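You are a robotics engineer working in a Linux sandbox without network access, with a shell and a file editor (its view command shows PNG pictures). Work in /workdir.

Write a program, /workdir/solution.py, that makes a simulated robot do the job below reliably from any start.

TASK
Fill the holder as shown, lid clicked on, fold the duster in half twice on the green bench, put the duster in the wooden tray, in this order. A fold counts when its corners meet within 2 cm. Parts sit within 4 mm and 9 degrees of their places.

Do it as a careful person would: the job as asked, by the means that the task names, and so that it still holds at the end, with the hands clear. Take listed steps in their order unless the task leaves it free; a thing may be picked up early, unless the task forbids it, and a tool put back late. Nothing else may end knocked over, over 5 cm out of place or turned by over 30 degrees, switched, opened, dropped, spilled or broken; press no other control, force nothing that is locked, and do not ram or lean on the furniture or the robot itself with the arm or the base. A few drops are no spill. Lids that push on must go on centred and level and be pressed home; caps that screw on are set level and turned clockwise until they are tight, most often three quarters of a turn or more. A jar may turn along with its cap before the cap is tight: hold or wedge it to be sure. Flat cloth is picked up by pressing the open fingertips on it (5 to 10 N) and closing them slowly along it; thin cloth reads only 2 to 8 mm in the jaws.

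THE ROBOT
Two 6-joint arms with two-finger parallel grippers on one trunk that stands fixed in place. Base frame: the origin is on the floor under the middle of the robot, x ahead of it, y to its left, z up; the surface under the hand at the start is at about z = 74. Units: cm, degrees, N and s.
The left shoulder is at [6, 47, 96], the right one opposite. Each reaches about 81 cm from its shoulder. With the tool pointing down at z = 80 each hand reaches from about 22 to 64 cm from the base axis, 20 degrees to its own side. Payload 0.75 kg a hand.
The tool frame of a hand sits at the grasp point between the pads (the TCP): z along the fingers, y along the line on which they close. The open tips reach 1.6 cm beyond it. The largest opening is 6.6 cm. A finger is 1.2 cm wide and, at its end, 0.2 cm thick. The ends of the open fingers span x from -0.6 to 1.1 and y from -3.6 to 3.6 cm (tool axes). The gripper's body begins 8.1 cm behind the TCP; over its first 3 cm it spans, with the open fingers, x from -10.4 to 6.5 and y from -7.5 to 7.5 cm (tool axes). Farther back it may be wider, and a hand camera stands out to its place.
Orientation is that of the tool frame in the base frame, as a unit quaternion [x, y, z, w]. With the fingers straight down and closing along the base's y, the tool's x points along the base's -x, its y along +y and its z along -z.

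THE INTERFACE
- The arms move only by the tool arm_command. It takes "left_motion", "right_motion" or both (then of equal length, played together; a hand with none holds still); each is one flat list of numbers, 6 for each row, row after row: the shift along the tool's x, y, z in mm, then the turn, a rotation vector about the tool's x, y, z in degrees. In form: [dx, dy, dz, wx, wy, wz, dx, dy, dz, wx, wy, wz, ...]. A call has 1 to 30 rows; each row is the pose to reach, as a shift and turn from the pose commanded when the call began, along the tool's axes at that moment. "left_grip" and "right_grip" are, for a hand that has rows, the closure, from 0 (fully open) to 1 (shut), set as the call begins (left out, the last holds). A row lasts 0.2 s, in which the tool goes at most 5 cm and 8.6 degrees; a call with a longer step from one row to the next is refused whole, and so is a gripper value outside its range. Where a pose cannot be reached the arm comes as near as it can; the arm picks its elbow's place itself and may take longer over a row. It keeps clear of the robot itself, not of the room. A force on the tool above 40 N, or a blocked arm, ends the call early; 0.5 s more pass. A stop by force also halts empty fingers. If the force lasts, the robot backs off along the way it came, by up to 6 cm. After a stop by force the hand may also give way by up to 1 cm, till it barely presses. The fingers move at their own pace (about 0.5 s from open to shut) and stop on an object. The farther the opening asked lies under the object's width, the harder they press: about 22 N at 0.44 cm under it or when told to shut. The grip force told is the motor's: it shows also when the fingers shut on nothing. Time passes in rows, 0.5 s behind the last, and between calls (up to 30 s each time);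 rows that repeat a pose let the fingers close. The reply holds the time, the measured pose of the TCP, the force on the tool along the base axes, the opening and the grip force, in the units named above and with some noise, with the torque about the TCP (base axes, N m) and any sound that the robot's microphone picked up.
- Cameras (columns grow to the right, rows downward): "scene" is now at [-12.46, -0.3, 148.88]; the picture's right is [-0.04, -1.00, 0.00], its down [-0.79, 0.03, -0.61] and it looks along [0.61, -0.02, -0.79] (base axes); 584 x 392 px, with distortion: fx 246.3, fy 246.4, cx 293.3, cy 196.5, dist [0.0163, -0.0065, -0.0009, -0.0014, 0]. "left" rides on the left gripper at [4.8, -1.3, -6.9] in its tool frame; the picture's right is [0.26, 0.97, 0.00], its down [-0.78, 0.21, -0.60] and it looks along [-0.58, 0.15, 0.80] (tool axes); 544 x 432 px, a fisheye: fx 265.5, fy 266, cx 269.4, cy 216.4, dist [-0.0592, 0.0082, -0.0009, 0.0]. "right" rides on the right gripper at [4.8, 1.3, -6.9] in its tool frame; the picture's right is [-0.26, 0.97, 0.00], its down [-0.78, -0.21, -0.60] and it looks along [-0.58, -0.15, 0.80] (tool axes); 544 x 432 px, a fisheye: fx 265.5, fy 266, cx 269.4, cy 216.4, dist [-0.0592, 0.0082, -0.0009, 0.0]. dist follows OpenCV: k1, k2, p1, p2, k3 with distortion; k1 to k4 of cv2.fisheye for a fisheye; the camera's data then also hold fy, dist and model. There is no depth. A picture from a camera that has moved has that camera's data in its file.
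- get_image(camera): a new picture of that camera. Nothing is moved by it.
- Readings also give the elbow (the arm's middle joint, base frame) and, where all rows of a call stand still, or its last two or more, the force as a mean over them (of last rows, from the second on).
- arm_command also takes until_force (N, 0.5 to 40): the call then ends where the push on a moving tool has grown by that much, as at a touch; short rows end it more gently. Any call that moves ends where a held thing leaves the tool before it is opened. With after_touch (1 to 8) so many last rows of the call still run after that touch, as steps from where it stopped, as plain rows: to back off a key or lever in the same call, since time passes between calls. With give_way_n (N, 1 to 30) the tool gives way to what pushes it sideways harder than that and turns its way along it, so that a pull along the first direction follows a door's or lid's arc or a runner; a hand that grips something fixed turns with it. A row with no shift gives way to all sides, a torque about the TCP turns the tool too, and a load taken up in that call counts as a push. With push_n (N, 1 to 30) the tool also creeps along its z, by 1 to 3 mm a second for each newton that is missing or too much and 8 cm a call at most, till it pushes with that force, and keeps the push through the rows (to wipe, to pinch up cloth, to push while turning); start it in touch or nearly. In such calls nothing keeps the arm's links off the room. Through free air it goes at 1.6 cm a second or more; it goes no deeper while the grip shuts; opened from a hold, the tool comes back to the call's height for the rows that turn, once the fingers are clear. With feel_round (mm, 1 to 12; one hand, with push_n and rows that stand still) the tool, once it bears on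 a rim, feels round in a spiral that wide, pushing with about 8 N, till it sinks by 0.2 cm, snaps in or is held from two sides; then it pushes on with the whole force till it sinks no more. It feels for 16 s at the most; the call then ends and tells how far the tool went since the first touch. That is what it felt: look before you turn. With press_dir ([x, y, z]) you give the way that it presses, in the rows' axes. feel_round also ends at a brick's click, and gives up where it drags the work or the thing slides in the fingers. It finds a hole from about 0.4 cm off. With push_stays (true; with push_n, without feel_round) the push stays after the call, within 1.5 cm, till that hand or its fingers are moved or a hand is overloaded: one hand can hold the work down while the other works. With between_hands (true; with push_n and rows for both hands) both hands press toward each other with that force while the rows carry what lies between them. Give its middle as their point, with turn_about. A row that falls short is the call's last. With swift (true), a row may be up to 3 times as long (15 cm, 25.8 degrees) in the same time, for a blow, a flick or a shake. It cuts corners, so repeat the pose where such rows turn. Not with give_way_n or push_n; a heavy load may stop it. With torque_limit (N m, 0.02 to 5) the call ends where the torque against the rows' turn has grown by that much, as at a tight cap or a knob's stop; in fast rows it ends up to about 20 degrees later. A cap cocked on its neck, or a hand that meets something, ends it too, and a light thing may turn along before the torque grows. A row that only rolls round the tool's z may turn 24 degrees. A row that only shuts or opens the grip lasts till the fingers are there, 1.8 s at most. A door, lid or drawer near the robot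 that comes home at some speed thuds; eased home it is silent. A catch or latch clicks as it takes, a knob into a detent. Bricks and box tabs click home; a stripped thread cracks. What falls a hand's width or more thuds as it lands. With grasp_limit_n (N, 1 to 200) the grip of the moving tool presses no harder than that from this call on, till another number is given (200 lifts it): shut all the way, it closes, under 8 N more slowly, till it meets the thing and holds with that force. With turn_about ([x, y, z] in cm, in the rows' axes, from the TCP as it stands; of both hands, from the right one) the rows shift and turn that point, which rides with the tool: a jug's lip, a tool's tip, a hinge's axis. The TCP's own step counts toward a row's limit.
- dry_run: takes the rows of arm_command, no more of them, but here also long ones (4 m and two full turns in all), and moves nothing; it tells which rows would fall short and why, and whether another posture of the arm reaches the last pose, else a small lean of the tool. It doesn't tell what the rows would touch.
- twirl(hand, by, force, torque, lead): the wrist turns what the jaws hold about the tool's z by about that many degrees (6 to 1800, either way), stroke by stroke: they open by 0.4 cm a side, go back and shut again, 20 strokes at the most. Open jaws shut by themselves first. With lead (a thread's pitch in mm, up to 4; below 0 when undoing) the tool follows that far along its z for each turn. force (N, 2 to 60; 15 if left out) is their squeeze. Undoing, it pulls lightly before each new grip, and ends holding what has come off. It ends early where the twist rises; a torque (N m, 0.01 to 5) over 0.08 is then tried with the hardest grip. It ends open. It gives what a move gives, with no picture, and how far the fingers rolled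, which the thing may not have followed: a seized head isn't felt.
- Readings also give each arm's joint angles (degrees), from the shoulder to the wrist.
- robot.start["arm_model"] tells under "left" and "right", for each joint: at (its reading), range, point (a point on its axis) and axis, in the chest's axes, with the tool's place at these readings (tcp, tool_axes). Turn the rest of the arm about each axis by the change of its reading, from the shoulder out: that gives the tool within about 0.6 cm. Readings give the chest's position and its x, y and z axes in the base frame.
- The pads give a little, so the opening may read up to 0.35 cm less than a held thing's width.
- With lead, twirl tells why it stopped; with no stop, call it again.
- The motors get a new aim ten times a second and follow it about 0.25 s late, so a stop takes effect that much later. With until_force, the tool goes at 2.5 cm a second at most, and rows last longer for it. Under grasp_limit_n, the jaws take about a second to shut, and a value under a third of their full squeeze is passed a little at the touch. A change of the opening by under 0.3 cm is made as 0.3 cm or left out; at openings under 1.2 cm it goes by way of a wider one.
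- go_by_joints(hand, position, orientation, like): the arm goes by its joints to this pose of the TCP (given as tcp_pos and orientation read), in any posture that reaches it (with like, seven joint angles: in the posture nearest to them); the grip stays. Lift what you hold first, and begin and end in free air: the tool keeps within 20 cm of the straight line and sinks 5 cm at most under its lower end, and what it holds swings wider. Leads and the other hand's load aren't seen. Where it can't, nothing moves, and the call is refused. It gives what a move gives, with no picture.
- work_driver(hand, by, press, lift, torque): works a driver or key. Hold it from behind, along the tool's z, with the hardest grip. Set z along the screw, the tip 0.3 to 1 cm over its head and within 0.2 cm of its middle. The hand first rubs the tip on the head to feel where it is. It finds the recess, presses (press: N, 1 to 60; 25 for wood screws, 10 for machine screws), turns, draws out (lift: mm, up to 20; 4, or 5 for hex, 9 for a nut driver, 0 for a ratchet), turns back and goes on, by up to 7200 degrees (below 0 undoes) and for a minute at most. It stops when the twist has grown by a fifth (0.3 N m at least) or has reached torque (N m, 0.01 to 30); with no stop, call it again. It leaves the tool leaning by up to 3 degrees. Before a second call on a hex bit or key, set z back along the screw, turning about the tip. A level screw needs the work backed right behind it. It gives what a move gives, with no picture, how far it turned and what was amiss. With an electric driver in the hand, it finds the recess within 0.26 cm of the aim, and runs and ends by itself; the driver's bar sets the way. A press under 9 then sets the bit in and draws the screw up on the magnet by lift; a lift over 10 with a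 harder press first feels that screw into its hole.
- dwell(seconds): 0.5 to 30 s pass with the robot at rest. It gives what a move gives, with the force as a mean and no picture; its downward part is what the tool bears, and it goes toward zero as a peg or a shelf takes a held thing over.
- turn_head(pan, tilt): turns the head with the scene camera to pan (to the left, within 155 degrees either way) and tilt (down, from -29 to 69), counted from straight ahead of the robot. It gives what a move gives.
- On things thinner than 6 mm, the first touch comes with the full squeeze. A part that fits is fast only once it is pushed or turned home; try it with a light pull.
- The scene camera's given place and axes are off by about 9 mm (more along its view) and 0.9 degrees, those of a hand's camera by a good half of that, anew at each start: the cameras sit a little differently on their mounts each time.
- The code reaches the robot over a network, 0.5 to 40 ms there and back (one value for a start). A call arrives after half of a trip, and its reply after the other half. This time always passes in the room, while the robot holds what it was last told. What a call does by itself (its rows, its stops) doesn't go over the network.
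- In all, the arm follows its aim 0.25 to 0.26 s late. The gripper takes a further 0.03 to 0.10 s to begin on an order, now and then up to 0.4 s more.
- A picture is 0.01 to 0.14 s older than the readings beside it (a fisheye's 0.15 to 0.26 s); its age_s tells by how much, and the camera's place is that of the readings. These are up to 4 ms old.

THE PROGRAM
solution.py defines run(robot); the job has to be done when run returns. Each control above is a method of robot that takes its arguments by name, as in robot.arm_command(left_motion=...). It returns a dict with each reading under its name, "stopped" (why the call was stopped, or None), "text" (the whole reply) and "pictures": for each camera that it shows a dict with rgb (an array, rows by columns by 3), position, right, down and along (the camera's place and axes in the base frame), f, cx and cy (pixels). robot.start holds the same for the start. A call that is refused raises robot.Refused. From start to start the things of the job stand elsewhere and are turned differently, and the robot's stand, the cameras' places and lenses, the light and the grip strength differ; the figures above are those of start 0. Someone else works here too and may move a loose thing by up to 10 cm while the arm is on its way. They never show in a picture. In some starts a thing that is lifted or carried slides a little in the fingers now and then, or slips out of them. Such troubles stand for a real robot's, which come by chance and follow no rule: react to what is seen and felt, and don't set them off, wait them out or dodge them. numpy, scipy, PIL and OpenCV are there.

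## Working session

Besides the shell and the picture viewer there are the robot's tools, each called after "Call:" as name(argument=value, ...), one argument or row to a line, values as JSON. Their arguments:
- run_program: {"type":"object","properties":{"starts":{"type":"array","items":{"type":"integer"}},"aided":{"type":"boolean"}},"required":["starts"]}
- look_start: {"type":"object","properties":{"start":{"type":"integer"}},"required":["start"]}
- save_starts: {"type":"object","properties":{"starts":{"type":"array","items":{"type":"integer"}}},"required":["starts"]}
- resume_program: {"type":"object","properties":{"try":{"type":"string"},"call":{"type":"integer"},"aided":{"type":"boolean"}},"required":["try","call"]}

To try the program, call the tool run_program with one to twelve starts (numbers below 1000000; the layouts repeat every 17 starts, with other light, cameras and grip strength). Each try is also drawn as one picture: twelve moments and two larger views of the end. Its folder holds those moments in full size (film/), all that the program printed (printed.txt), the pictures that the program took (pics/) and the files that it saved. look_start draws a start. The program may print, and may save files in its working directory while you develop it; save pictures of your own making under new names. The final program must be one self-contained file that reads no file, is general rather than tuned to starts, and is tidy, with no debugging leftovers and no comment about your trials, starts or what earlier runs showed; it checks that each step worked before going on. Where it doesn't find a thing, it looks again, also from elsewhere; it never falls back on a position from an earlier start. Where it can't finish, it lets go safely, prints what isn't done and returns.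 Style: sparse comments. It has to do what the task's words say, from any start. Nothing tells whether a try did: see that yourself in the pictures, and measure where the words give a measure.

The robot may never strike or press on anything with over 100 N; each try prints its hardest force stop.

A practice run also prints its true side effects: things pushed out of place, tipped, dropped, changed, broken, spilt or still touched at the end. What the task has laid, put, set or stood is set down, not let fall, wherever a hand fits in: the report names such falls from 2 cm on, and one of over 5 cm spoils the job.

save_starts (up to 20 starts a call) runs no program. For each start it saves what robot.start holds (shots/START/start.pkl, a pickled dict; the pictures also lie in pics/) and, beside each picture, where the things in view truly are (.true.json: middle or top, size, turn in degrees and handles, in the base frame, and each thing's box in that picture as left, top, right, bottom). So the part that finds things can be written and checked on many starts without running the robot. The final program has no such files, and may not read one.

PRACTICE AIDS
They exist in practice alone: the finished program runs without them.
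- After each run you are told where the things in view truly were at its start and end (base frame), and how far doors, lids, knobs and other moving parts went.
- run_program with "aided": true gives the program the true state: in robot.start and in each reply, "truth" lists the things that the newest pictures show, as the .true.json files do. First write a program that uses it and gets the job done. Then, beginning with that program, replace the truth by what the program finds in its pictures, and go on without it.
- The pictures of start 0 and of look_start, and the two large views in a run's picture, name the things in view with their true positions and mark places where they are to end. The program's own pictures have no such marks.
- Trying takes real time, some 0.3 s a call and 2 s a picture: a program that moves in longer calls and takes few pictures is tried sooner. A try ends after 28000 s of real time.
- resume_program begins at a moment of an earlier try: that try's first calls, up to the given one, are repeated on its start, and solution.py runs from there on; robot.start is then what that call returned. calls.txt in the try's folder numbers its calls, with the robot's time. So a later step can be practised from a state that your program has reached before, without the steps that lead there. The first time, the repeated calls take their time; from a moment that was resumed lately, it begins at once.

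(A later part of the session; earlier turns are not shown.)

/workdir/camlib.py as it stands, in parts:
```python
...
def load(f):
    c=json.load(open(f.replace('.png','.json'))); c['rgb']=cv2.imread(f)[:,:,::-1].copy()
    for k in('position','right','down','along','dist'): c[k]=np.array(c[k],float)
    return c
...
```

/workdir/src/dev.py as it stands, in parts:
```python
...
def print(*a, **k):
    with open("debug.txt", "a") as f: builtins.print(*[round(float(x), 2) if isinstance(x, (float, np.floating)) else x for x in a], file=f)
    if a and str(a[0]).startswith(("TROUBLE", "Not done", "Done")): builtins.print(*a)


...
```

```bash
cd /workdir; cat src/fill.py src/cloth.py
```

```text
# ---------------------------------------------------------------- filling the holder

FLOOR = 1.0
LID_SEAT = 3.2
CONTACT = np.array([0.3, 0.0, TIP - 0.4])
# How high above its foot each part is gripped, and the opening that this reads.
GRIPS = {"tin": (3.1, 5.1), "lid": (0.8, 5.6), "bottle": (4.8, 3.5), "brush": (7.3, 2.15),
         "pale stick": (5.4, 1.5), "dark stick": (5.4, 1.5)}
LEANS = [0] + [sign * angle for angle in (12, 22, 30, 38, 45, 52, 60, 70, 90) for sign in (1, -1)]
OVERVIEW = [(-8, 0, 26, 0, -20), (-10, 12, 22, -20, -10), (-20, 0, 20, 0, 0), (-10, -12, 22, 20, -10)]


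def opening(part, releasing=False):
    return min(OPEN, GRIPS[part.name][1] + (0.7 if releasing and part.symmetry else 1.8))


def grasp(part, pose, axes):
    """The tool pose that grips the part at pose, with the tool's axes given in the part's frame."""
    raised = max(0.0, 1.05 - part.radius) if is_lying(pose) else 0.0
    return (pose @ Pose(GRIPS[part.name][0] * UP - axes @ CONTACT, axes)).shifted(raised * UP)


def backed_off(part, tool, share=1.0):
    """The tool drawn back from its grip till it is clear of the part."""
    return tool.shifted(-share * (part.height - GRIPS[part.name][0] + 2.5) * tool.R[:, 2])


def holding(part, pose, rise):
    """The tool pose that holds the part at rise above pose."""
    return pose.shifted(rise * UP) @ part.held.inverse()


class Filler:
    def __init__(self, cell):
        self.cell, self.rig, self.arm = cell, cell.rig, cell.rig.left
        self.tin, self.lid = cell.parts[:2]
        self.loose = list(cell.parts)
        self.views = []

    def seat(self, part, holder, entering=False):
        """The part's place; a stick enters tipped a little, which keeps the fingers off the brush."""
        if part is self.lid:
            return holder @ self.cell.holder.pose.inverse() @ self.tin.pose.shifted(LID_SEAT * UP)
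        x, y, _ = Holder.sockets[part.name]
        return holder @ Pose([x, y, FLOOR], turn([3.0 if entering and part.symmetry else 0, 0, 0]))

    # ------------------------------------------------------------ planning

    def best_axes(self, part, pose, width, lean, liked):
        """The room left and the tool's axes in the part's frame, for the best grip at pose with this lean."""
        points, choices = hand_points(width), [(-9, -9, 0)]
        beneath = self.tin if part is self.lid and self.tin not in self.loose and pose.p[2] > BENCH + 3 else None
        for yaw in range(0, 360, 90 if part.symmetry else 10):
            tool = grasp(part, pose, downward(yaw, lean))
            clear = backed_off(part, tool)
            if abs(tool.R[2, 1]) > (0.25 if part.symmetry else 0.09) or tool.R[2, 2] > -0.3:
                continue
            if all(self.arm.posture(step, easy=True) is not None for step in (tool, tool.shifted(4 * UP), clear.at_height(HEADROOM))):
                way = [tool, tool.shifted(3.5 * UP)] + line(tool, clear, 1.3) + line(clear, clear.at_height(HEADROOM), 2.0)
                room = min(self.cell.clearance(way, points, part, beneath), 4 * (tool(points)[:, 2].min() - BENCH) + 0.3)
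                choices.append((min(room, 1.2) - abs(wrap(heading(tool.R[:, 1]) - 90 - liked)) / 300, room, yaw))
        _, room, yaw = max(choices)
        return room, downward(yaw, lean)

    def plan(self, part, start, goal):
        """The tool's axes for the grip and the part's spin at the goal, leaning no more than need be."""
        best, choice = 0.1, None
        for lean in LEANS:
            room, taking = self.best_axes(part, start, opening(part), lean, 40)
            if room > best:
                spare, leaving = self.best_axes(part, goal, opening(part, True), lean, heading(self.cell.holder.pose.R[:, 1]))
                if min(room, spare + 0.4) > best:
                    best, choice = min(room, spare + 0.4), (taking, Pose(R=leaving @ taking.T))
                    print("  plan", lean, spare, room, heading(-(start.R @ taking)[:, 0]), heading(-leaving[:, 0]))
            if best > 0.55:
                break
        return choice

    def free_spots(self, part):
        """Places on the bare bench, well inside the arm's reach, the roomiest first."""
        spots = lattice((26, 60), self.cell.holder.pose.p[1] + np.array([-20, 25]), [BENCH], 2.0)
        spots = spots[np.abs(np.linalg.norm((spots - self.arm.shoulder)[:, :2], axis=1) - 43) < 9]
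        around = spots[:, None] + 5 * ring(12)[0]
        green = np.max([sample(view.likeness("green"), view.project(around)) for view in self.views], 0).mean(1)
        room = np.min([body.depth_outside(body.pose.inverse()(spots + UP)) for body in self.cell.bodies(part)], 0)
        merit = np.minimum(room, 14) - 30 * (1 - green)
        for _ in range(3):
            if merit.max() > 3:
                spot = spots[merit.argmax()]
                merit[np.linalg.norm(spots - spot, axis=1) < 8] = 0
                yield spot

    def staging(self, part, seat):
        """A pose on the bench that the part can be brought to, and seated from, and the plan to bring it there."""
        spots = list(self.free_spots(part))
        goals = [Pose(spot) for spot in spots]
        if is_lying(part.pose):
            goals += [lying(part, spot, heading(self.arm.shoulder - spot) + yaw) for yaw in (0, 45, -45, 90, -90) for spot in spots]
        for goal in goals:
            plan = self.plan(part, part.pose, goal)
            if plan and (any(self.plan(part, goal, Pose(spot)) for spot in spots) if is_lying(goal) else self.plan(part, goal, seat)):
                return goal, plan
        raise Setback(f"there is no room for the hand at the {part.name}")

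    # ------------------------------------------------------------ seeing

    def find_parts(self, views):
        self.views = views
        for part in self.loose:
            part.pose = None
        for part in self.loose:
            self.cell.locate(part, views)

    def overview(self):
        return [self.cell.vantage(self.arm, self.cell.holder.pose.p + row[:3], *row[3:]) for row in OVERVIEW]

    def holder_in(self, view):
        """Where the holder is as this view has it."""
        cell, known = self.cell, self.cell.holder.pose
        fit = Fit(cell.holder, [view], known, [0.3] * 6, (6, 4, 2.5, 2), cell.bodies(cell.holder, cell.leaflet),
                  known.inverse()(view.pose.p))
        return fit.pose if fit.support > 0.5 else known

    def measure(self, part):
        """Takes a picture, and from it how the part lies in the fingers if that has changed."""
        view = self.cell.look(self.arm)
        known, grip = view.tool @ part.held, part.held.inverse()(CONTACT)
        support = Fit(part, [view], known, [1e-3] * 6, (2,)).support
        if support < 0.75 * part.support:
            spread = [0.3] * 3 + [5] * 3
            fit = best_fit(Fit(part, [view], known, spread, reaches, pivot=grip) for reaches in ((8, 5, 3, 2, 2), (4, 3, 2, 2)))
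            print("    refit", support, fit.support, fit.expected)
            if fit.support > max(support + 0.15, 0.5) or part.support > 1:
                part.held, part.support = view.tool.inverse() @ fit.pose, fit.support
        part.pose = view.tool @ part.held
        print("  measure %.2f" % support, "held", part.held.p, (part.pose.R[:2, 2] * 57.3), DEV(self, part))
        return view

    def sits(self, part, views):
        """Whether the views show the part in its place; if so, that is taken as its pose."""
        cell = self.cell
        seat = self.seat(part, self.holder_in(views[0]) if len(views) == 1 else cell.holder.pose)
        spread = [0.3, 0.3, 0.5, 3, 3, 4 if part.symmetry else 0.01]
        others = cell.bodies(part, cell.leaflet)
        fit = best_fit(Fit(part, views, seat, spread, reaches, others) for reaches in ((8, 5, 3, 2, 2), (3, 2, 2)))
        miss = fit.pose.p - seat.p
        print("  seated", part.name, fit.support, miss, fit.pose.R[:2, 2] * 57.3, DEV(self, part))
        if fit.support < 0.45 or np.abs(miss).max() > 0.6 or fit.pose.R[2, 2] < 0.99:
            return False
        part.pose = self.seat(part, cell.holder.pose).shifted(np.clip(miss, -0.12, 0.12) * (1, 1, 0))
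        return True

    # ------------------------------------------------------------ handling

    def check_hold(self, part, reply=None):
        part.last_seen = (self.arm.pose @ part.held).p
        if abs(self.arm.width - GRIPS[part.name][1]) > 0.35 or reply and reply["stopped"]:
            raise Setback(f"the {part.name} is not held as it should be")

    def let_go(self, part):
        arm = self.arm
        self.rig.grip(arm, max(opening(part, True), min(arm.width + 0.7, OPEN)))
        for goal in (backed_off(part, arm.pose), arm.pose.shifted(6 * UP + 2 * unit(arm.shoulder - arm.pose.p))):
            if arm.posture(goal, arm.q) is not None:
                return self.rig.go(arm, goal, step=1.5)

    def pick(self, part, axes, wary):
        cell, arm, rig = self.cell, self.arm, self.rig
        rig.grip(arm, opening(part))
        cell.travel(arm, backed_off(part, grasp(part, part.pose, axes)).at_height(HEADROOM))
        for share in (0.85, 0.0, 0.0):
            view = cell.look(arm)
            others = [other for other in self.loose if other is not part and other.pose]
            part.pose = cell.refine(part, [view], part.pose)[1]
            if part.pose is None or wary and cell.missing(others, view):
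                raise Setback("the parts no longer stand where they stood")
            goal = backed_off(part, grasp(part, part.pose, axes), share)
            if rig.go(arm, goal, within=0.15, step=1.5, until_force=12)["stopped"]:
                raise Setback(f"the hand met something on its way to the {part.name}")
        rig.grip(arm, 0, grasp_limit_n=20)
        part.held, part.support = arm.pose.inverse() @ part.pose, np.inf
        print("  width", arm.width, "held", part.held.p)
        self.check_hold(part)
        self.check_hold(part, rig.go(arm, arm.pose.shifted(1.5 * UP), step=1.0))
        self.measure(part)

    def lower(self, part, pose):
        """Lowers the part toward pose till it touches, and tells how far above it that is."""
        # The lid is only laid on here; it is pressed home with the fingertips.
        rise = 0.2 if part is self.lid and pose.p[2] > BENCH + 3 else -0.4
        self.rig.go(self.arm, holding(part, pose, rise), step=0.15, until_force=6)
        self.check_hold(part)
        return (self.arm.pose @ part.held).p[2] - pose.p[2]

    def set_down(self, part, pose):
        self.check_hold(part, self.cell.travel(self.arm, holding(part, pose, 2.0), part, 0))
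        self.measure(part)
        self.check_hold(part, self.rig.go(self.arm, holding(part, pose, 1.0), within=0.2))
        self.lower(part, pose)
        self.let_go(part)

    def insert(self, part, spin):
        cell, arm, rig = self.cell, self.arm, self.rig
        depth = self.tin.height - LID_SEAT if part is self.lid else Holder.height - FLOOR

        def see_seat():
            return self.seat(part, self.holder_in(self.measure(part)), True) @ spin

        self.check_hold(part, cell.travel(arm, holding(part, self.seat(part, cell.holder.pose, True) @ spin, depth + 2.0), part, 0))
        for attempt in range(4):
            seat = see_seat()
            for tries in range(8):
                self.check_hold(part, rig.go(arm, holding(part, seat, depth + 0.45)))
                seat = see_seat()
                miss = part.pose.p - seat.p
                print("    off", miss)
                if np.hypot(*miss[:2]) < 0.1 + 0.015 * tries and miss[2] < depth + 0.75:
                    break
            if self.lower(part, seat) > 0.45:
                rig.push(arm, 6, 5, feel_round=4)
                print("  felt", (arm.pose @ part.held).p - seat.p, arm.force)
            if see_seat().p[2] + 0.45 > part.pose.p[2]:
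                return self.let_go(part)
            rig.go(arm, arm.pose.shifted(1.2 * UP))
        raise Setback(f"the {part.name} does not go in")

    def press_lid(self):
        arm, rig = self.arm, self.rig
        R = arm.pose.R
        touch = Pose(self.lid.pose.p + self.lid.height * UP - R @ (CONTACT[0], 0, TIP), R)
        rig.grip(arm, 0)
        rig.go(arm, touch.shifted(1.2 * UP), within=0.2)
        early, rig.heard = rig.heard, ""
        rig.go(arm, touch.shifted(-0.6 * UP), step=0.15, until_force=6)
        for force in (14, 22, 30):
            rig.push(arm, force, 10)
            print("  pushed", force, arm.force, arm.pose.p - touch.p, DEV(self, self.lid))
            if "snap" in rig.heard:
                break
        rig.go(arm, touch.shifted(3.0 * UP), step=1.0)
        if "snap" not in early + rig.heard:
            raise Setback("the lid has not clicked on")

    def install(self, part, wary):
        if part.pose is None:
            raise Setback(f"the {part.name} is not to be seen")
        seat = self.seat(part, self.cell.holder.pose, True)
        plan = None if is_lying(part.pose) else self.plan(part, part.pose, seat)
        if not plan:
            goal, (axes, spin) = self.staging(part, seat)
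            print("  staging", goal.p, goal.R[:, 2])
            self.pick(part, axes, wary)
            self.set_down(part, goal @ spin)
            raise Setback(f"the {part.name} has to be taken anew")
        self.pick(part, plan[0], wary)
        self.rig.heard = ""
        self.insert(part, plan[1])
        if not self.sits(part, [self.cell.look(self.arm)]):
            raise Setback(f"the {part.name} is not in its place")
        if part is self.lid:
            self.press_lid()

    def fill(self):
        cell, arm = self.cell, self.arm
        self.find_parts(cell.calibrate(arm, cell.holder, OVERVIEW + [(-2, -4, 17, 80, 0), (-4, 4, 17, -60, 0)]))
        setbacks = 0
        while self.loose:
            part = self.loose[0]
            print(part.name, "#", cell.robot.n)
            try:
                self.install(part, setbacks == 0)
                self.loose.remove(part)
                setbacks = 0
            except Setback as setback:
                print("  SETBACK", setback, "#", cell.robot.n, arm.width)
                setbacks += 1
                if setbacks > 7:
                    raise
                if arm.pose.p[2] < HEADROOM - 1:
                    self.let_go(part)
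                self.rig.grip(arm, OPEN)
                part.pose = None
                self.find_parts(self.overview())
        views = self.overview()
        for part in cell.parts:
            self.sits(part, views)


# ---------------------------------------------------------------- the duster

FINGERTIP = np.array([0.3, 0.0, TIP])
STIFFNESS = 700.0


class Outline:
    """The duster's border as one view shows it, taken as lying at the height z."""

    def __init__(self, view, z=BENCH + 0.15):
        spacing = 0.125 if view.arm else 0.25
        xs, ys = np.arange(12, 90, spacing), np.arange(-72, 42, spacing)
        grid = np.dstack([*np.meshgrid(xs, ys), np.full((len(ys), len(xs)), z)])
        pixels = view.project(grid)
        seen, tones = view.sees(pixels), sample(view.tones, pixels)
        sure = seen & (sample(view.likeness("yellow"), pixels) > 0.5) & (tones[..., 1] > 0.45)
        if sure.sum() * spacing ** 2 < 40:
            raise Setback("the duster is not to be seen")
        own = np.median(tones[sure], 0)
        mask = seen & (tones[..., 1] > 0.35 * own[1]) & (tones[..., 0] < own[0] + 0.12)
        mask = cv2.morphologyEx(mask.astype(np.uint8), cv2.MORPH_OPEN, np.ones((3, 3), np.uint8))
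        count, labels = cv2.connectedComponents(mask)
        typical = sure & (np.abs(tones[..., 1] - own[1]) < 0.3 * own[1])
        votes, sizes = (np.bincount(labels[where], minlength=count) for where in (typical & (mask > 0), mask > 0))
        mask = ((votes > 0.4 * sizes) & (votes > (0.03 if view.arm else 0.99) * votes.max()))[labels].astype(np.uint8)
        columns, rows = np.vstack(cv2.findContours(mask, cv2.RETR_EXTERNAL, cv2.CHAIN_APPROX_NONE)[0])[:, 0].T
        self.points = grid[rows, columns] * (1, 1, 0) + BENCH * UP
        self.clear = cv2.erode(seen.astype(np.uint8), np.ones((7, 7), np.uint8))[rows, columns] > 0
        self.area = mask.sum() * spacing ** 2
        centre, _, angle = cv2.minAreaRect(self.points[:, :2].astype(np.float32))
        local = standing(*centre, wrap(angle, 90)).inverse()(self.points)
        # Near left, near right, far right, far left.
        self.corners = self.points[[np.argmax(local @ (x, y, 0)) for x, y in ((-1, 1), (-1, -1), (1, -1), (1, 1))]]

    def corner(self, guess, way, reach=5.0):
        """The border's farthest point along way, near guess; None where it is hidden."""
        near = np.flatnonzero(np.linalg.norm(self.points - guess, axis=1) < reach)
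        if len(near):
            best = near[np.argmax(self.points[near] @ way)]
            if self.clear[best] and np.linalg.norm(self.points[best] - guess) < reach - 0.3:
                return self.points[best]

    def crossing(self, origin, way, width=1.5):
        """Where a ray from a point inside leaves the border; None where that is hidden."""
        rays = self.points - origin
        near = self.clear & (np.abs(np.cross(rays, way)[:, 2]) < width) & (rays @ way > 0)
        return origin + way * np.median((rays @ way)[near]) if near.any() else None


def fingertips(spot, R):
    return Pose(spot - R @ FINGERTIP, R)
```

```bash
cd /workdir; cat src/fold.py src/dev.py src/t_c.py src/e7.py src/e10.py src/e11.py src/t_fill.py
```

```text
PINCH = 4.5
INSET = 2.3


def crease_between(left, right):
    """The frame of a fold line: midway between the spots, its y toward the left hand's."""
    return standing(*(left + right)[:2] / 2, heading(left - right) - 90)


def laying(landing, length):
    """Frames for the fold line that lay what hangs from it along the landing's x, the free edges at its origin."""
    way = (-4.5, length + 0.5), (-3.5, length - 2), (length / 2 - 4, length / 2), (length - 2, 1.0)
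    return [landing @ Pose([x, 0, z]) for x, z in way]


class Folder:
    def __init__(self, cell):
        self.cell, self.rig = cell, cell.rig
        self.left, self.right = self.arms = cell.rig.arms
        self.hand = hand_points(PINCH)
        self.side = self.view = None

    # ------------------------------------------------------------ planning

    def is_free(self, frame, xs, ys):
        """Whether this rectangle lies on the bench, clear of what stands there."""
        spots = frame(lattice(xs, ys, [0.0], 1.0))
        bench = sample(self.view.likeness("green yellow straw"), self.view.project(spots))
        near = spots[:, 0] < spots[:, 0].min() + 4
        return (bench[near] > 0.3).mean() > 0.97 and self.cell.clearance([Pose(1.5 * UP)], spots) > 0.8

    def grips(self, arm, spot, frames, yaws):
        """Ways to hold the fingertips at spot that the arm can keep through the frames, the most upright first."""
        for lean in (0, 10, -10, 18, -18, 25, -25, 32, -32, 38, -38, 44, -44):
            for yaw in yaws:
                tool, q = fingertips(spot, downward(yaw, lean)), None
                if tool(self.hand[self.hand[:, 2] < -6])[:, 2].min() < 1.3:
                    continue
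                poses = [frame @ tool for frame in frames]
                for pose in poses:
                    q = arm.posture(pose, q, easy=pose is poses[0])
                    if q is None or q[2] < 18:
                        break
                else:
                    if self.cell.clearance(poses, self.hand) > 1.3:
                        yield tool

    def stations(self, crease, landing):
        """The frames that the fold line passes from the bench up, round and down again."""
        length = self.side / 2
        top, way = crease.shifted((length + 1) * UP), laying(landing, length)
        return [crease, crease.shifted(9 * UP), top] + [top.toward(way[0], share) for share in (0.25, 0.5, 0.75)] + way

    def plan_hands(self, left, right, landing):
        """Tool poses for the pinch that keep the hands within reach and clear of each other."""
        crease = crease_between(left, right)
        frames, options = self.stations(crease, landing), []
        for arm, spot, yaws in ((self.left, left, (-90, 90)), (self.right, right, (90, -90))):
            options.append(list(itertools.islice(self.grips(arm, crease.inverse()(spot), frames, yaws), 9)))
            if not options[-1]:
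                return None
        for pair in sorted(itertools.product(*options), key=lambda pair: sum(tool.R[2, 2] for tool in pair)):
            if cKDTree(pair[0](self.hand)).query(pair[1](self.hand))[0].min() > 3.0:
                return {arm: crease @ tool for arm, tool in zip(self.arms, pair)}

    def plan_second(self, near, far):
        """The edges that the left and right hand take, the landing and the hands for a strip with these long edges."""
        spots = pinch_spots([near, far], 0.5)
        x, y = near.mean(0)[:2]
        for order in ((0, 1), (1, 0)) if y < 0 else ((1, 0), (0, 1)):
            for landing in (standing(x + dx, at * (1 if order[0] else -1)) for dx in (0, 2) for at in (5, 8, 2)):
                if self.is_free(landing, (-2, self.side / 2 + 1), (-self.side / 4 - 1, self.side / 4 + 1)):
                    hands = self.plan_hands(*spots[list(order)], landing)
                    if hands:
                        return [(near, far)[i] for i in order], landing, hands

    def landings(self):
        """Places for the first fold that leave the second one within reach."""
        half = self.side / 2
        for x, y in sorted(itertools.product(np.arange(22, 44, 1.5), np.arange(-12, 13, 2)), key=lambda p: abs(p[0] - 28) + abs(abs(p[1]) - 5) + 0.1 * p[1]):
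            landing = standing(x, y)
            if self.is_free(landing, (-2, half + 1), (-half - 0.5, half + 0.5)):
                near, far = (landing([[dx, half, 0], [dx, -half, 0]]) for dx in (1, half))
                if self.plan_second(near, far):
                    yield landing

    def plan_first(self, corners):
        """How far the duster must be drawn in first, the landing and the hands."""
        landings = list(itertools.islice(self.landings(), 4))
        print("landings", [l.p[:2] for l in landings])
        for shift in [0 * AHEAD] + [turn([0, 0, way]) @ AHEAD * far for far in (3, 6, 9, 12) for way in (180, 155, 205, 135, 225)]:
            moved = corners + shift
            border = np.linspace(moved, np.roll(moved, 1, 0), 20).reshape(-1, 3)
            if shift.any() and (self.cell.clearance([Pose(3 * UP)], border) < 0.5 or not self.is_free(standing(*moved[:2].mean(0)[:2]), (1, 3), (-5, 5))):
                continue
            for landing in landings:
                hands = self.plan_hands(*pinch_spots([moved[[0, 3]], moved[[1, 2]]]), landing)
                if hands:
                    return shift, landing, hands
        raise Trouble("the duster lies where the hands can't fold it")

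    # ------------------------------------------------------------ handling

    def bear(self, arm, tool, force=7.0):
        """Sets both fingertips on the cloth evenly and presses with the shoulder and elbow, which keeps them level."""
        rig = self.rig
        rig.go(arm, tool.shifted(1.2 * UP), within=0.2)
        goal, trim, extra = tool.shifted(0.2 * UP), np.zeros(6), 1.0
        for attempt in range(7):
            q = arm.posture(goal, arm.q)
            if q is None:
                break
            pose, axes, points = arm.chain(q)
            lever = -np.cross(axes, pose.p - points)[:, 2]
            slack = DEAD_BAND * np.clip(lever / 8, -1, 1)
            lifted = arm.joint_path([goal.shifted(0.3 * UP)], q)[0] - slack
            load = extra * (lever * force / STIFFNESS + slack)
            rig.aim(arm, [lifted + trim] * (2 if attempt else 0) + [q + share * load + trim for share in (0.5, 0.8, 1, 1, 1)])
            tilt = np.degrees(np.arcsin(arm.pose.R[2, 1]))
            print('   bear', arm.pose.p - tool.p, 'tilt', tilt, 'F', arm.force, 'trim', trim[3:5])
            if 0.6 * force < arm.force[2] < 1.6 * force and abs(tilt) < 0.22:
                return
            goal = goal.at_height(arm.pose.p[2])
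            extra += 0.2 * (int(arm.force[2] < 0.6 * force) - int(arm.force[2] > 1.6 * force))
            gain = np.cross(axes, tool.R[:, 1])[:, 2] * (0, 0, 0, 1, 1, 0)
            trim -= 0.8 * tilt * gain / (gain @ gain)

    def ends(self, arm, edge, inward):
        """The two corners of an edge and the outline, as the hand's camera has them."""
        outline = Outline(self.cell.look(arm))
        along = unit(edge[1] - edge[0])
        corners = [outline.corner(edge[0], -inward - along), outline.corner(edge[1], along - inward)]
        if any(corner is None for corner in corners):
            raise Setback("the duster's corners are not to be seen")
        return np.array(corners), outline

    def aim_at(self, arm, edge, inward, inset, depth, aside):
        """The spot inset from an edge that lies midway between the borders on both sides, taken at that depth."""
        outline = Outline(self.cell.look(arm))
        across = unit(edge[1] - edge[0])
        across = unit(across - (across @ inward) * inward)
        ends = [outline.crossing(edge.mean(0) + depth * inward, way) for way in (-across, across)]
        if any(end is None for end in ends):
            raise Setback("the duster's sides are not to be seen")
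        middle = np.mean(ends, 0) + aside * LEFT
        rim = outline.crossing(middle, -inward, 2.5)
        print(" ", arm.side, "ends", np.ravel(ends)[[0, 1, 3, 4]], np.linalg.norm(ends[1] - ends[0]), "rim", None if rim is None else rim[:2])
        if rim is None:
            raise Setback("the duster's edge is not to be seen")
        return rim + inset * inward, edge

    def hover(self, tools):
        """Brings the hands over the duster, the second from its own side."""
        first, second = self.arms
        self.rig.grip(self.arms, PINCH)
        self.cell.travel(first, tools[first], floor=84)
        self.cell.travel(second, tools[second].shifted(-10 * LEFT), floor=84)
        self.rig.go(second, tools[second])

    def withdraw(self):
        self.rig.grip(self.arms, 3.3)
        self.rig.together({arm: [arm.pose.shifted(8 * UP), arm.pose.shifted(10 * UP + 7 * unit(arm.shoulder * (0, 1, 0)))] for arm in self.arms})
        self.cell.park(*self.arms)

    def fold(self, edges, landing, hands, insets=((INSET, 2.5, 0),) * 2):
        """Pinches the fold line at both ends, lifts till the halves hang together and lays them down."""
        rig = self.rig
        spots = [hands[arm](FINGERTIP) for arm in self.arms]
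        self.hover({arm: hands[arm] @ Pose(-11 * UP) for arm in self.arms})
        inwards = [unit(spots[1] - spots[0]), unit(spots[0] - spots[1])]
        spots, edges = zip(*(self.aim_at(*row, *how) for *row, how in zip(self.arms, edges, inwards, insets)))
        exact = crease_between(*spots)
        tools = {arm: fingertips(spot, hands[arm].R) for arm, spot in zip(self.arms, spots)}
        rig.together({arm: [tool @ Pose(-2.5 * UP)] for arm, tool in tools.items()})
        for arm in self.arms:
            self.bear(arm, tools[arm])
        SNAP(self, "borne", ())
        rig.grip(self.arms, 0, grasp_limit_n=30)
        SNAP(self, "pinched", ("left", "right"))
        hands = {arm: exact.inverse() @ tool for arm, tool in tools.items()}
        frames = self.stations(exact, landing)
        rig.together({arm: [exact.shifted(6 * UP) @ hands[arm]] for arm in self.arms})
        for arm, spot, edge, inward in zip(self.arms, spots, edges, inwards):
            across = unit(edge[1] - edge[0])
            try:
                seen = self.ends(arm, edge + np.outer((5, -5), across), inward)[0]
                print("  halves", arm.side, (seen - arm.pose(FINGERTIP)) @ across, arm.width)
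            except Setback as e:
                print(e)
        SNAP(self, "up6", ())
        rig.together({arm: [frame @ hands[arm] for frame in frames[1:-3]] for arm in self.arms})
        SNAP(self, "hanging", ("scene",))
        rig.together({arm: [frame @ hands[arm] for frame in frames[-3:]] for arm in self.arms})
        SNAP(self, "laid", ())
        self.withdraw()

    def survey(self):
        self.view = self.cell.look()
        outline = Outline(self.view)
        SNAP(self, "outline %s area %.0f\n    true" % (outline.corners[:, :2].round(1).tolist(), outline.area), ())
        return outline.corners

    def fold_first(self):
        corners = self.survey()
        self.side = np.linalg.norm(corners - np.roll(corners, 1, 0), axis=1).mean() + 0.4
        shift, landing, hands = self.plan_first(corners)
        print("plan", shift, landing.p, [t.R[:, 2] for t in hands.values()], [t.R[:, 0] for t in hands.values()])
        self.fold([corners[[0, 3]], corners[[1, 2]]], landing, hands)

    def fold_second(self):
        corners = self.survey()
        plan = self.plan_second(corners[:2], corners[2:])
        if not plan:
            raise Trouble("the folded duster lies where the hands can't fold it again")
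        print("plan", plan[0][0][0], plan[1].p, [t.R[:, 2] for t in plan[2].values()], [t.R[:, 0] for t in plan[2].values()])
        self.fold(*plan, [(1.2, 2.0, -0.35) if edge[0, 0] < corners[:, 0].mean() else (INSET, 6.5, -0.1) for edge in plan[0]])


def pinch_spots(edges, first=3.0):
    a, b = (edge.mean(0) for edge in edges)
    return np.array([a + first * unit(b - a), b + 3.0 * unit(a - b)])


# ---- development only
import pickle, time
STATE = ''
np.set_printoptions(precision=2, suppress=True, linewidth=200)


class Spy:
    def __init__(self, robot):
        self._r = robot; self.start = robot.start; self.Refused = robot.Refused
        self.state = None; self.log = []; self.truth = {}; self.n = 0; self.note(robot.start)

    def note(self, r):
        for t in r.get("truth") or []:
            self.truth[t["name"] + ("_top" if "top" in t else "")] = t

    def __getattr__(self, name):
        def f(**kw):
            r = getattr(self._r, name)(**kw); self.n += 1
            self.note(r)
            self.log.append((name, kw, {k: v for k, v in r.items() if k != "text"}))
            extra = {k: v for k, v in r.items() if v is not None and not k.startswith(("stops so far", "stopped in", "left_", "right_", "chest", "head", "left j", "right j")) and k not in ("t", "text", "truth", "pictures", "taken")}
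            if extra: print("   #%d" % self.n, str(extra).replace("the force on the tool changed by as much as was asked", "touch").split("; the commanded")[0].replace("{'stopped': ", ""), extra.get("heard", ""))
            return r
        return f

    def save(self):
        pickle.dump(dict(start=self.start, log=self.log, state=self.state), open("log.pkl", "wb"))


import builtins
def print(*a, **k):
    with open("debug.txt", "a") as f: builtins.print(*[round(float(x), 2) if isinstance(x, (float, np.floating)) else x for x in a], file=f)
    if a and str(a[0]).startswith(("TROUBLE", "Not done", "Done")): builtins.print(*a)


NAMES = {'tin': 'polish tin', 'lid': 'red lid', 'bottle': 'lemon oil bottle', 'brush': 'round wax brush', 'pale stick': 'pale filler stick', 'dark stick': 'dark filler stick'}


def DEV(f, part):
    T = f.cell.robot.truth
    if NAMES[part.name] not in T or "green bench_top" not in T: return "#%d" % f.cell.robot.n
    t = T[NAMES[part.name]]; b = T["green bench_top"]["top"]
    x, y, _ = Holder.sockets.get(part.name, Holder.sockets["tin"])
    return "#%d true %s tilt %s" % (f.cell.robot.n, np.array(t["centre"]) - [b[0] - 10 + x, b[1] + 34 + y, 74 + part.height / 2], t.get("tilt"))


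def dump_state(cell, name="state.pkl"):
    P = lambda p: None if p is None else (p.p, p.R)
    r = cell.rig.call("dwell", seconds=0.5)
    pickle.dump(dict(start=cell.robot.state["start"] if cell.robot.state else cell.robot.start, t=r["t"], key=r["left_tcp_pos"] + r["right_tcp_pos"], n=cell.robot.n, x=cell.survey.x,
                     arms=[(a.offsets, P(a.eye), a.lag) for a in cell.rig.arms],
                     bodies=[P(b.pose) for b in (cell.holder, cell.tray, cell.leaflet, *cell.parts)]), open(name, "wb"))
    builtins.print("state", name, cell.robot.n)


def load_state(spy, S=None):
    import glob
    now = spy.start
    if S is None and STATE: S = pickle.load(open("/workdir/states/%s.pkl" % STATE, "rb"))
    if S is None:
        all = [pickle.load(open(f, "rb")) for f in glob.glob("/workdir/states/*.pkl")]
        S = min(all, key=lambda S: abs(S["t"] - now["t"]) + np.abs(np.array(S["key"]) - (now["left_tcp_pos"] + now["right_tcp_pos"])).sum())
    spy.start = S["start"]; spy.state = S
    cell = Cell(spy)
    cell.survey = Survey(cell.rig.arms); cell.survey.x = S["x"]
    for a, (o, e, lag) in zip(cell.rig.arms, S["arms"]):
        a.offsets, a.eye, a.lag = o, Pose(*e), lag
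        a.read(now)
    for b, p in zip((cell.holder, cell.tray, cell.leaflet, *cell.parts), S["bodies"]):
        b.pose = p and Pose(*p)
    spy.start = now
    return cell


def SNAP(f, tag, cams):
    spy = f.cell.robot
    if "duster" not in spy.truth: return print(spy.n, tag)
    if not tag.startswith("outline"):
        for c in cams or ("scene",): spy.get_image(camera=c)
    d = spy.truth["duster"]; C = np.array(d["own_corners"]); D = np.linalg.norm(C[:, None] - C, axis=2)
    pairs = min((max(D[0, 3], D[1, 2]), max(D[0, 1], D[2, 3])))
    print(spy.n, tag, str(C.tolist()).replace(", 74.1]", "]").replace(", ", ","), "top", d["top_z"], "w", f.left.width, f.right.width, "pairs %.1f all %.1f" % (pairs, D.max()))


class Lab:
    def __init__(self, robot):
        self.spy = Spy(robot); self.cell = load_state(self.spy); self.rig = self.cell.rig; self.L, self.R = self.rig.arms

    def snap(self, tag, cams=('scene',)):
        for c in cams: self.spy.get_image(camera=c)
        d = self.spy.truth['duster']; C = np.array(d['own_corners'])
        print(self.spy.n, tag, str(C.tolist()).replace(', 74.1]', ']'), d['top_z'], d['lies_open'], 'w', self.L.width, self.R.width)
        return C

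    def outline(self):
        o = Outline(self.cell.look()); print(self.spy.n, 'outline', o.corners[:, :2].round(1).tolist(), o.area); self.snap('true', ())
        return o

    def reach(self, arm, spots, yaw):
        for lean in (0, 10, 20, 30, 40, 50):
            for s in (1, -1):
                R = downward(yaw, s * lean)
                if all(arm.posture(fingertips(p, R), easy=True) is not None for p in spots): return R
        raise Trouble("no reach")

    def bear(self, arm, spot, R, force):
        rig = self.rig
        g = fingertips(np.array([spot[0], spot[1], BENCH]), R)
        rig.go(arm, g.shifted(1.2 * UP), within=0.2)
        goal, trim, extra = g.shifted(0.2 * UP), np.zeros(6), 1.0
        for i in range(6):
            q = arm.posture(goal, arm.q)
            pose, axes, pts = arm.chain(q)
            lever = np.cross(axes, pose.p - pts) @ -UP
            load = lever * force / STIFFNESS + DEAD_BAND * np.clip(lever / 8, -1, 1)
            lifted = arm.posture(goal.shifted(0.3 * UP), q) - DEAD_BAND * np.clip(lever / 8, -1, 1)
            rig.aim(arm, [lifted + trim] * (2 if i else 0) + [q + load * extra * s + trim for s in (0.5, 0.8, 1, 1, 1)])
            tilt = np.degrees(np.arcsin(arm.pose.R[2, 1] - R[2, 1]))
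            print('   bear', arm.pose.p - g.p, 'tilt', tilt, 'F', arm.force, 'trim', trim[3:5])
            if arm.force[2] > 0.6 * force and arm.force[2] < 1.6 * force and abs(tilt) < 0.2: break
            goal = goal.at_height(arm.pose.p[2])
            if arm.force[2] < 0.6 * force: extra += 0.2
            if arm.force[2] > 1.6 * force: extra -= 0.2
            gain = np.cross(axes, R[:, 1])[:, 2] * (0, 0, 0, 1, 1, 0)
            trim -= 0.8 * tilt * gain / (gain @ gain)
        return g

    def pinch(self, grips, opening=4.5, force=7, tag='', limit=30):
        rig = self.rig
        for arm, spot, R in grips:
            g = fingertips(np.array([spot[0], spot[1], BENCH]), R)
            rig.grip(arm, opening)
            self.cell.travel(arm, g.shifted(3 * UP), floor=0 if arm.pose.p[2] < 82 else 84)
            self.bear(arm, spot, R, force)
        arms = [g[0] for g in grips]
        self.snap('borne', [a.side for a in arms])
        rig.call('arm_command', grasp_limit_n=limit, **{a.side + '_motion': [0.] * 6 for a in arms}, **{a.side + '_grip': 1.0 for a in arms})
        for arm in arms: print(' shut', arm.pose(FINGERTIP), arm.force, arm.width, 'tilt', np.degrees(np.arcsin(arm.pose.R[2, 1])))
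        self.snap('pinched' + tag, [a.side for a in arms])
        return all(arm.width > 0.1 for arm in arms)

    def move(self, goals, step=1.5, **o):
        """goals: {arm: [poses]}"""
        paths = {a: [] for a in goals}; last = {a: a.pose for a in goals}
        for i in range(len(next(iter(goals.values())))):
            n = max(len(line(last[a], goals[a][i], step)) for a in goals)
            for a in goals:
                paths[a] += [last[a].toward(goals[a][i], (k + 1) / n) for k in range(n)]; last[a] = goals[a][i]
        return self.rig.play({a: a.joint_path(p) for a, p in paths.items()}, **o)


def run(robot):
    lab = Lab(robot)
    try:
        exp(lab, lab.L, lab.R, lab.rig)
    except Trouble as e:
        print("TROUBLE", e)
    finally:
        lab.spy.save()



def exp(lab, L, R, rig):
    f = Folder(lab.cell)
    f.fold_first()
    dump_state(lab.cell, 'f1.pkl')
    f.fold_second()
    f.survey()
    dump_state(lab.cell, 'f2.pkl')


def exp(lab, L, R, rig):
    f = Folder(lab.cell); f.side = 34.3
    tips = [a.pose(FINGERTIP) for a in (L, R)]
    cr = crease_between(*tips).at_height(np.mean(tips, 0)[2]); hands = {a: cr.inverse() @ a.pose for a in (L, R)}
    def to(*pts, snap=True):
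        rig.together({a: [Pose([x, -5, BENCH + z], turn([0, -t, 0])) @ hands[a] for x, z, t in pts] for a in (L, R)})
        if snap:
            lab.cell.look(); C = np.array(lab.spy.truth['duster']['own_corners']); D = np.linalg.norm(C[:, None] - C, axis=2)
            print(pts[-1], 'x', C[:, 0], 'y', C[:, 1], 'z', C[:, 2] - 74, 'all %.1f' % D.max(), 'w', L.width, R.width)
    def again(): to((40, 9, 0), (34, 18.5, 0), (26, 18, 0), snap=False); rig.call('dwell', seconds=1)
    print('A'); to((24.4, 15.1, 0), (31, 7, 0), (38, 1.2, 0)); to((41, 1, 0)); to((44, 1, 0)); to((47, 1, 0)); again()
    print('B'); to((27, 15.1, 0), (35, 7, 0), (42, 1.2, 0)); to((44.5, 1, 0)); to((47, 1, 0)); again()
    print('C'); to((22, 18, 0), (22, 15.1, 0), (31, 7, 0), (40, 2.5, 0)); to((43, 2, 0)); to((45, 0.7, 0))
    rig.grip((L, R), 3.3); SNAP(f, 'open', ()); f.withdraw(); f.survey(); dump_state(lab.cell, 'f2.pkl')


def exp(lab, L, R, rig):
    f = Folder(lab.cell); f.side = 34.3; cell = lab.cell
    C = f.survey()
    mid = C[2:].mean(0); out = unit(mid - C[:2].mean(0))
    rig.grip(L, OPEN); cell.travel(L, fingertips(np.array([mid[0] - 3, mid[1] + 19, BENCH + 2]), downward(-90, 10)))
    Rm = lab.reach(R, [mid, mid + 18 * UP], heading(out) + 90)
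    rig.grip(R, 5.0); cell.travel(R, fingertips(mid, Rm) @ Pose(-11 * UP), floor=84)
    o = Outline(cell.look(R), BENCH + 0.8); cell.look(L)
    side = np.cross(UP, out)
    rim = o.crossing(mid - 5 * out, out, 2.5); print(rim)
    spot = rim - 1.8 * out
    tool = fingertips(spot + 0.3 * UP, Rm)
    rig.go(R, tool.shifted(3 * UP)); f.bear(R, tool, 6); SNAP(f, 'borne', ('left', 'right'))
    q0, aim0 = R.q, R.aim
    for w in (4.3, 3.6, 2.9, 2.2, 1.5, 0):
        s = (5.0 - max(w, 0.8)) / 2
        q = R.posture(R.forward(q0 + R.offsets).shifted(-s * out), q0)
        aim = aim0 + q - q0
        m = R.aiming([aim] * 2)
        rig.call('arm_command', right_motion=m, right_grip=1 - w / OPEN, grasp_limit_n=30); R.lag = R.aim - R.q
        print(w, R.width, (R.pose(FINGERTIP) - spot) @ out, R.force)
    rig.grip(R, 0); SNAP(f, 'shut', ('left', 'right'))
    g = R.pose
    rig.go(R, g.shifted(7 * UP), step=1.5); SNAP(f, 'up7', ('left', 'right', 'scene'))
    rig.go(R, g.shifted(19 * UP), step=1.5); SNAP(f, 'up19', ('left', 'scene'))
    T = cell.tray.pose; yaw = heading(T.R[:, 0]); yaw += 90 * round((-90 - yaw) / 90); land = standing(*T.p[:2], yaw)
    start = standing(*g(FINGERTIP)[:2], heading(out)); hand = start.inverse() @ fingertips(start.p, g.R)
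    def to(*pts): rig.go(R, *[land @ Pose([x, 0, z]) @ hand for x, z in pts], step=1.5)
    to((-13.5, 19)); to((-13.5, 16), (-7, 13.5), (-2.5, 10.5)); SNAP(f, 'half', ('scene',))
    to((2.5, 6), (5, 3.2), (6, 1.5)); SNAP(f, 'laid', ('scene', 'right'))
    rig.grip(R, 3.3); rig.go(R, R.pose.shifted(8 * UP)); SNAP(f, 'clear', ('right',)); cell.park(L, R); SNAP(f, 'end', ())


def run(robot):
    spy = Spy(robot)
    try:
        cell = Cell(spy)
        cell.take_stock()
        cell.calibrate(cell.rig.right, cell.tray, [(-4,0,26,0,-10),(-4,10,22,-40,0),(-4,-10,22,40,0),(0,4,20,-90,0),(-16,0,16,0,15),(-8,18,18,-70,10)])
        cell.park(cell.rig.right)
        Filler(cell).fill()
        cell.park(cell.rig.left)
        dump_state(cell)
    except Trouble as e:
        print("TROUBLE", e)
    finally:
        spy.save()
```

View /workdir/pics/a.png

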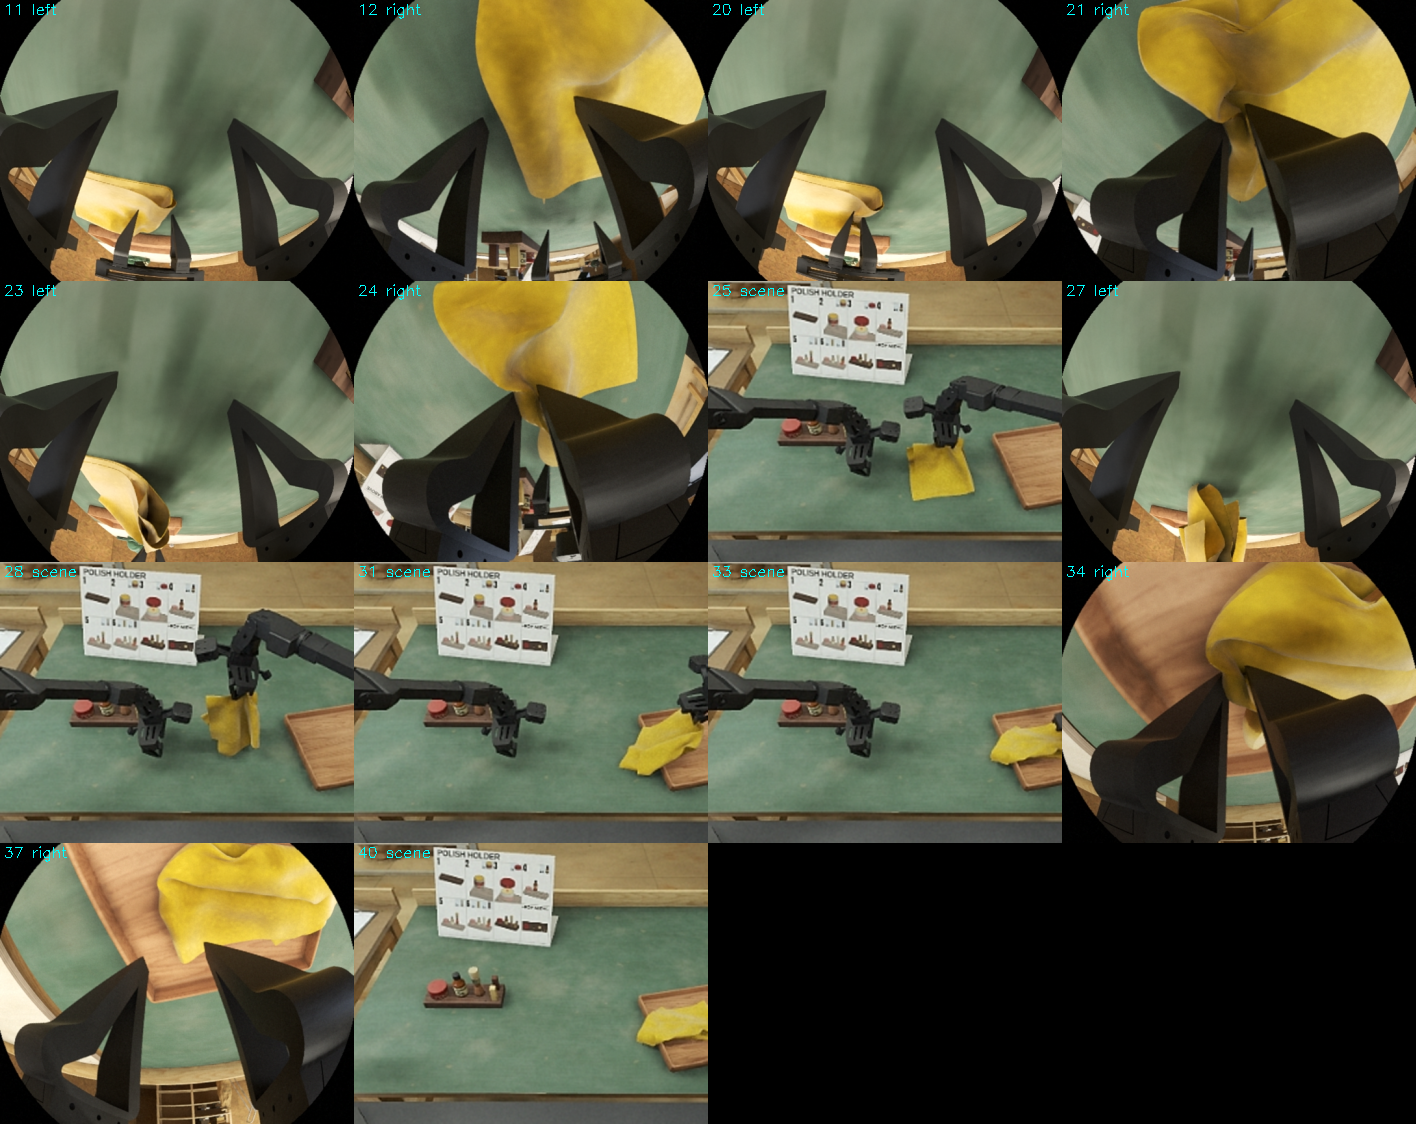

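View /workdir/start0/pics/000_scene.png

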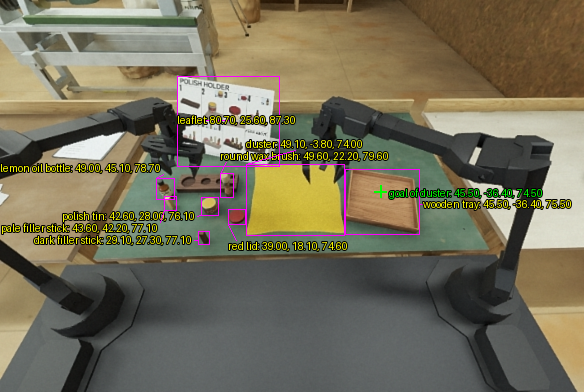

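```bash
cd /workdir; cat runs/036_start14/debug.txt | cut -c1-220; cat runs/036_start14/printed.txt | tail; ls runs/036_start14; cat show.py
```

```text
1 outline [[29.2, 2.2], [30.8, -14.2], [45.5, -13.8], [45.8, 2.8]] area 293
    true [[29.2,3.1],[29.5,2.0,74.4],[29.6,3.4,74.3],[29.7,3.2,74.2]] top 77.3 w 3.31 3.29 pairs 1.2 all 1.4
[46.34 -5.48 74.  ]
   bear [ 0.05 -0.2   0.14] tilt -0.01 F [-1.47 -2.2   7.71] trim [0. 0.]
12 borne [[29.2,3.1],[29.4,2.1,74.4],[29.5,3.4,74.3],[29.7,3.2,74.2]] top 77.5 w 6.59 5.0 pairs 1.1 all 1.3
4.3 4.31 -0.09 [-0.5 -0.6  9.2]
3.6 3.63 -0.23 [ 0.9 -0.1  9. ]
2.9 2.91 -0.39 [4.2 2.3 8.9]
2.2 2.05 -0.59 [4.2 3.5 8.7]
   #17 'stopped in row 2 (right hand): the held thing left the tool 
1.5 1.58 -0.87 [-1.3 -1.   2. ]
0 1.04 -0.73 [2.2 2.1 2.7]
21 shut [[29.4,2.8],[29.8,1.7,74.4],[29.7,3.0,74.3],[29.9,2.9,74.2]] top 77.7 w 6.59 1.04 pairs 1.2 all 1.3
25 up7 [[32.6,1.9],[34.1,1.1,74.4],[32.9,2.1,74.3],[33.0,2.0,74.2]] top 83.9 w 6.59 1.03 pairs 1.6 all 1.7
28 up19 [[46.6,-0.5,76.4],[42.6,0.3,79.6],[41.5,-2.6],[42.9,-2.1]] top 95.5 w 6.59 1.03 pairs 5.2 all 6.3
31 half [[46.7,-21.8],[46.4,-20.7,76.2],[38.4,-14.8],[36.4,-17.1,74.5]] top 86.1 w 6.59 1.06 pairs 3.1 all 11.3
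34 laid [[48.6,-25.3,74.6],[49.4,-26.9,75.9],[39.5,-19.1,75.1],[39.4,-19.5]] top 79.3 w 6.59 1.06 pairs 2.2 all 12.6
37 clear [[48.7,-25.1,74.6],[49.3,-26.6,75.8],[39.4,-19.4,74.4],[39.4,-19.5]] top 79.2 w 6.59 3.27 pairs 2.0 all 12.3
40 end [[48.7,-25.1,74.6],[49.3,-26.6,75.8],[39.4,-19.4,74.4],[39.4,-19.5]] top 79.2 w 6.59 3.27 pairs 2.0 all 12.3
calls.txt
debug.txt
film
film.png
log.pkl
pics
printed.txt
solution.py
import sys,pickle,cv2,numpy as np
# show.py rundir cols scale n1 n2 ...  (call numbers of get_image; ranges a-b; optional camera filter cam=left)
d=sys.argv[1];cols=int(sys.argv[2]);sc=float(sys.argv[3]);L=pickle.load(open(d+'/log.pkl','rb'))['log']
ns=[];cam=None
for a in sys.argv[4:]:
    if a.startswith('cam='): cam=a[4:].split(',')
    elif '-' in a: x,y=a.split('-');ns+=range(int(x),min(int(y),len(L))+1)
    else: ns.append(int(a))
o=[]
for n in ns:
    for c,p in L[n-1][2].get('pictures',{}).items():
        if cam and c not in cam: continue
        im=p['rgb'][:,:,::-1]
        if c=='scene': im=cv2.resize(im[80:296,130:402],None,fx=2,fy=2,interpolation=2)
        im=cv2.resize(im,None,fx=sc,fy=sc,interpolation=3 if sc<1 else 2);cv2.putText(im,f'{n} {c}',(3,14),0,.5,(255,255,0),1);o.append(im)
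while len(o)%cols:o.append(o[0]*0)
cv2.imwrite('pics/a.png',np.vstack([np.hstack(o[i:i+cols]) for i in range(0,len(o),cols)]))
```

```bash
cd /workdir; cat t30.py; cat > t33.py <<'E'
import json,glob,numpy as np
for s in range(17):
    T={t['name']+('_top' if 'top' in t else ''):t for t in json.load(open(glob.glob(f'shots/{s}/pics/*scene.true.json')[0]))} if isinstance(json.load(open(glob.glob(f'shots/{s}/pics/*scene.true.json')[0])),list) else None
    if s==0: print({k:list(v) for k,v in T.items()})
    b=T['green bench_top']['top']; t=T['wooden tray']; d=T['duster']
    print(s,'bench',b[:2],'holder',round(b[0]-10,1),round(b[1]+34,1),'tray',t['centre'][:2],t.get('turn'),'duster',np.mean(d['own_corners'],0)[:2].round(1),np.degrees(np.arctan2(*(np.array(d['own_corners'][1])-d['own_corners'][0])[1::-1])).round(0))
E
python t33.py; tail -5 runs/036_start14/calls.txt | cut -c1-150
```

```text
import pickle,numpy as np,json,glob,time,sys
import solution
from solution import *
from builtins import print
solution.print=lambda *a,**k:None
class Fake:
    def __init__(s,st): s.start=st
for s in ([int(a) for a in sys.argv[1:]] or range(17)):
    st=pickle.load(open(f'shots/{s}/start.pkl','rb'))
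    T=json.load(open(glob.glob(f'shots/{s}/pics/*scene*.true.json')[0])); T=T.get('things',T) if isinstance(T,dict) else T
    D={t['name']:t for t in T}; c=Cell(Fake(st)); b=[t['top'] for t in T if t['name']=='green bench'][0] if 'green bench' in D else None
    v=View(st['pictures']['scene'])
    c.find_fixture(c.holder, v, np.arange(30, 76), np.arange(-5, 66), range(-40, 41, 10))
    if b: c.holder.pose=standing(b[0]-10,b[1]+34)
    t=D['wooden tray']; c.tray.pose=standing(*(t.get('centre') or t['top'])[:2],t['yaw'])
    for p in c.parts:
        x,y,_=Holder.sockets.get(p.name,Holder.sockets['tin']); p.pose=c.holder.pose@Pose([x,y,1 if p.name!='lid' else 4.2])
    f=Folder(c); f.view=v; f.side=34.3; edge=c.holder.pose.p[0]-30
    def is_free(frame,xs,ys):
        spots=frame(lattice(xs,ys,[0.],1.)); return spots[:,0].min()>edge-0.7 and c.clearance([Pose(1.5*UP)],spots)>0.8
    f.is_free=is_free
    C=np.array(D['duster']['own_corners']); C[:,2]=74; t0=time.time()
    desc=lambda h:[(round(heading(-t.R[:,0])),round(np.degrees(np.arcsin(-t.R[2,0])))) for t in h.values()]
    try:
        sh,l,h=f.plan_first(C); half=17.15
        e,l2,h2=f.plan_second(*(l([[dx,half,0],[dx,-half,0]]) for dx in (1,half)))
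        print(s,c.holder.pose.p[:2],'shift',sh[:2],'land',l.p[:2],desc(h),'| left takes x',e[0][0,0].round(),l2.p[:2],desc(h2),'%.0fs'%(time.time()-t0))
    except Trouble as e: print(s,c.holder.pose.p[:2],e)
384 628.0 s arm_command
385 628.1 s get_image
386 633.6 s arm_command
387 636.8 s arm_command
388 636.8 s get_imageTraceback (most recent call last):
  File "/workdir/t33.py", line 4, in <module>
    if s==0: print({k:list(v) for k,v in T.items()})
                                         ^^^^^^^
AttributeError: 'NoneType' object has no attribute 'items'
```

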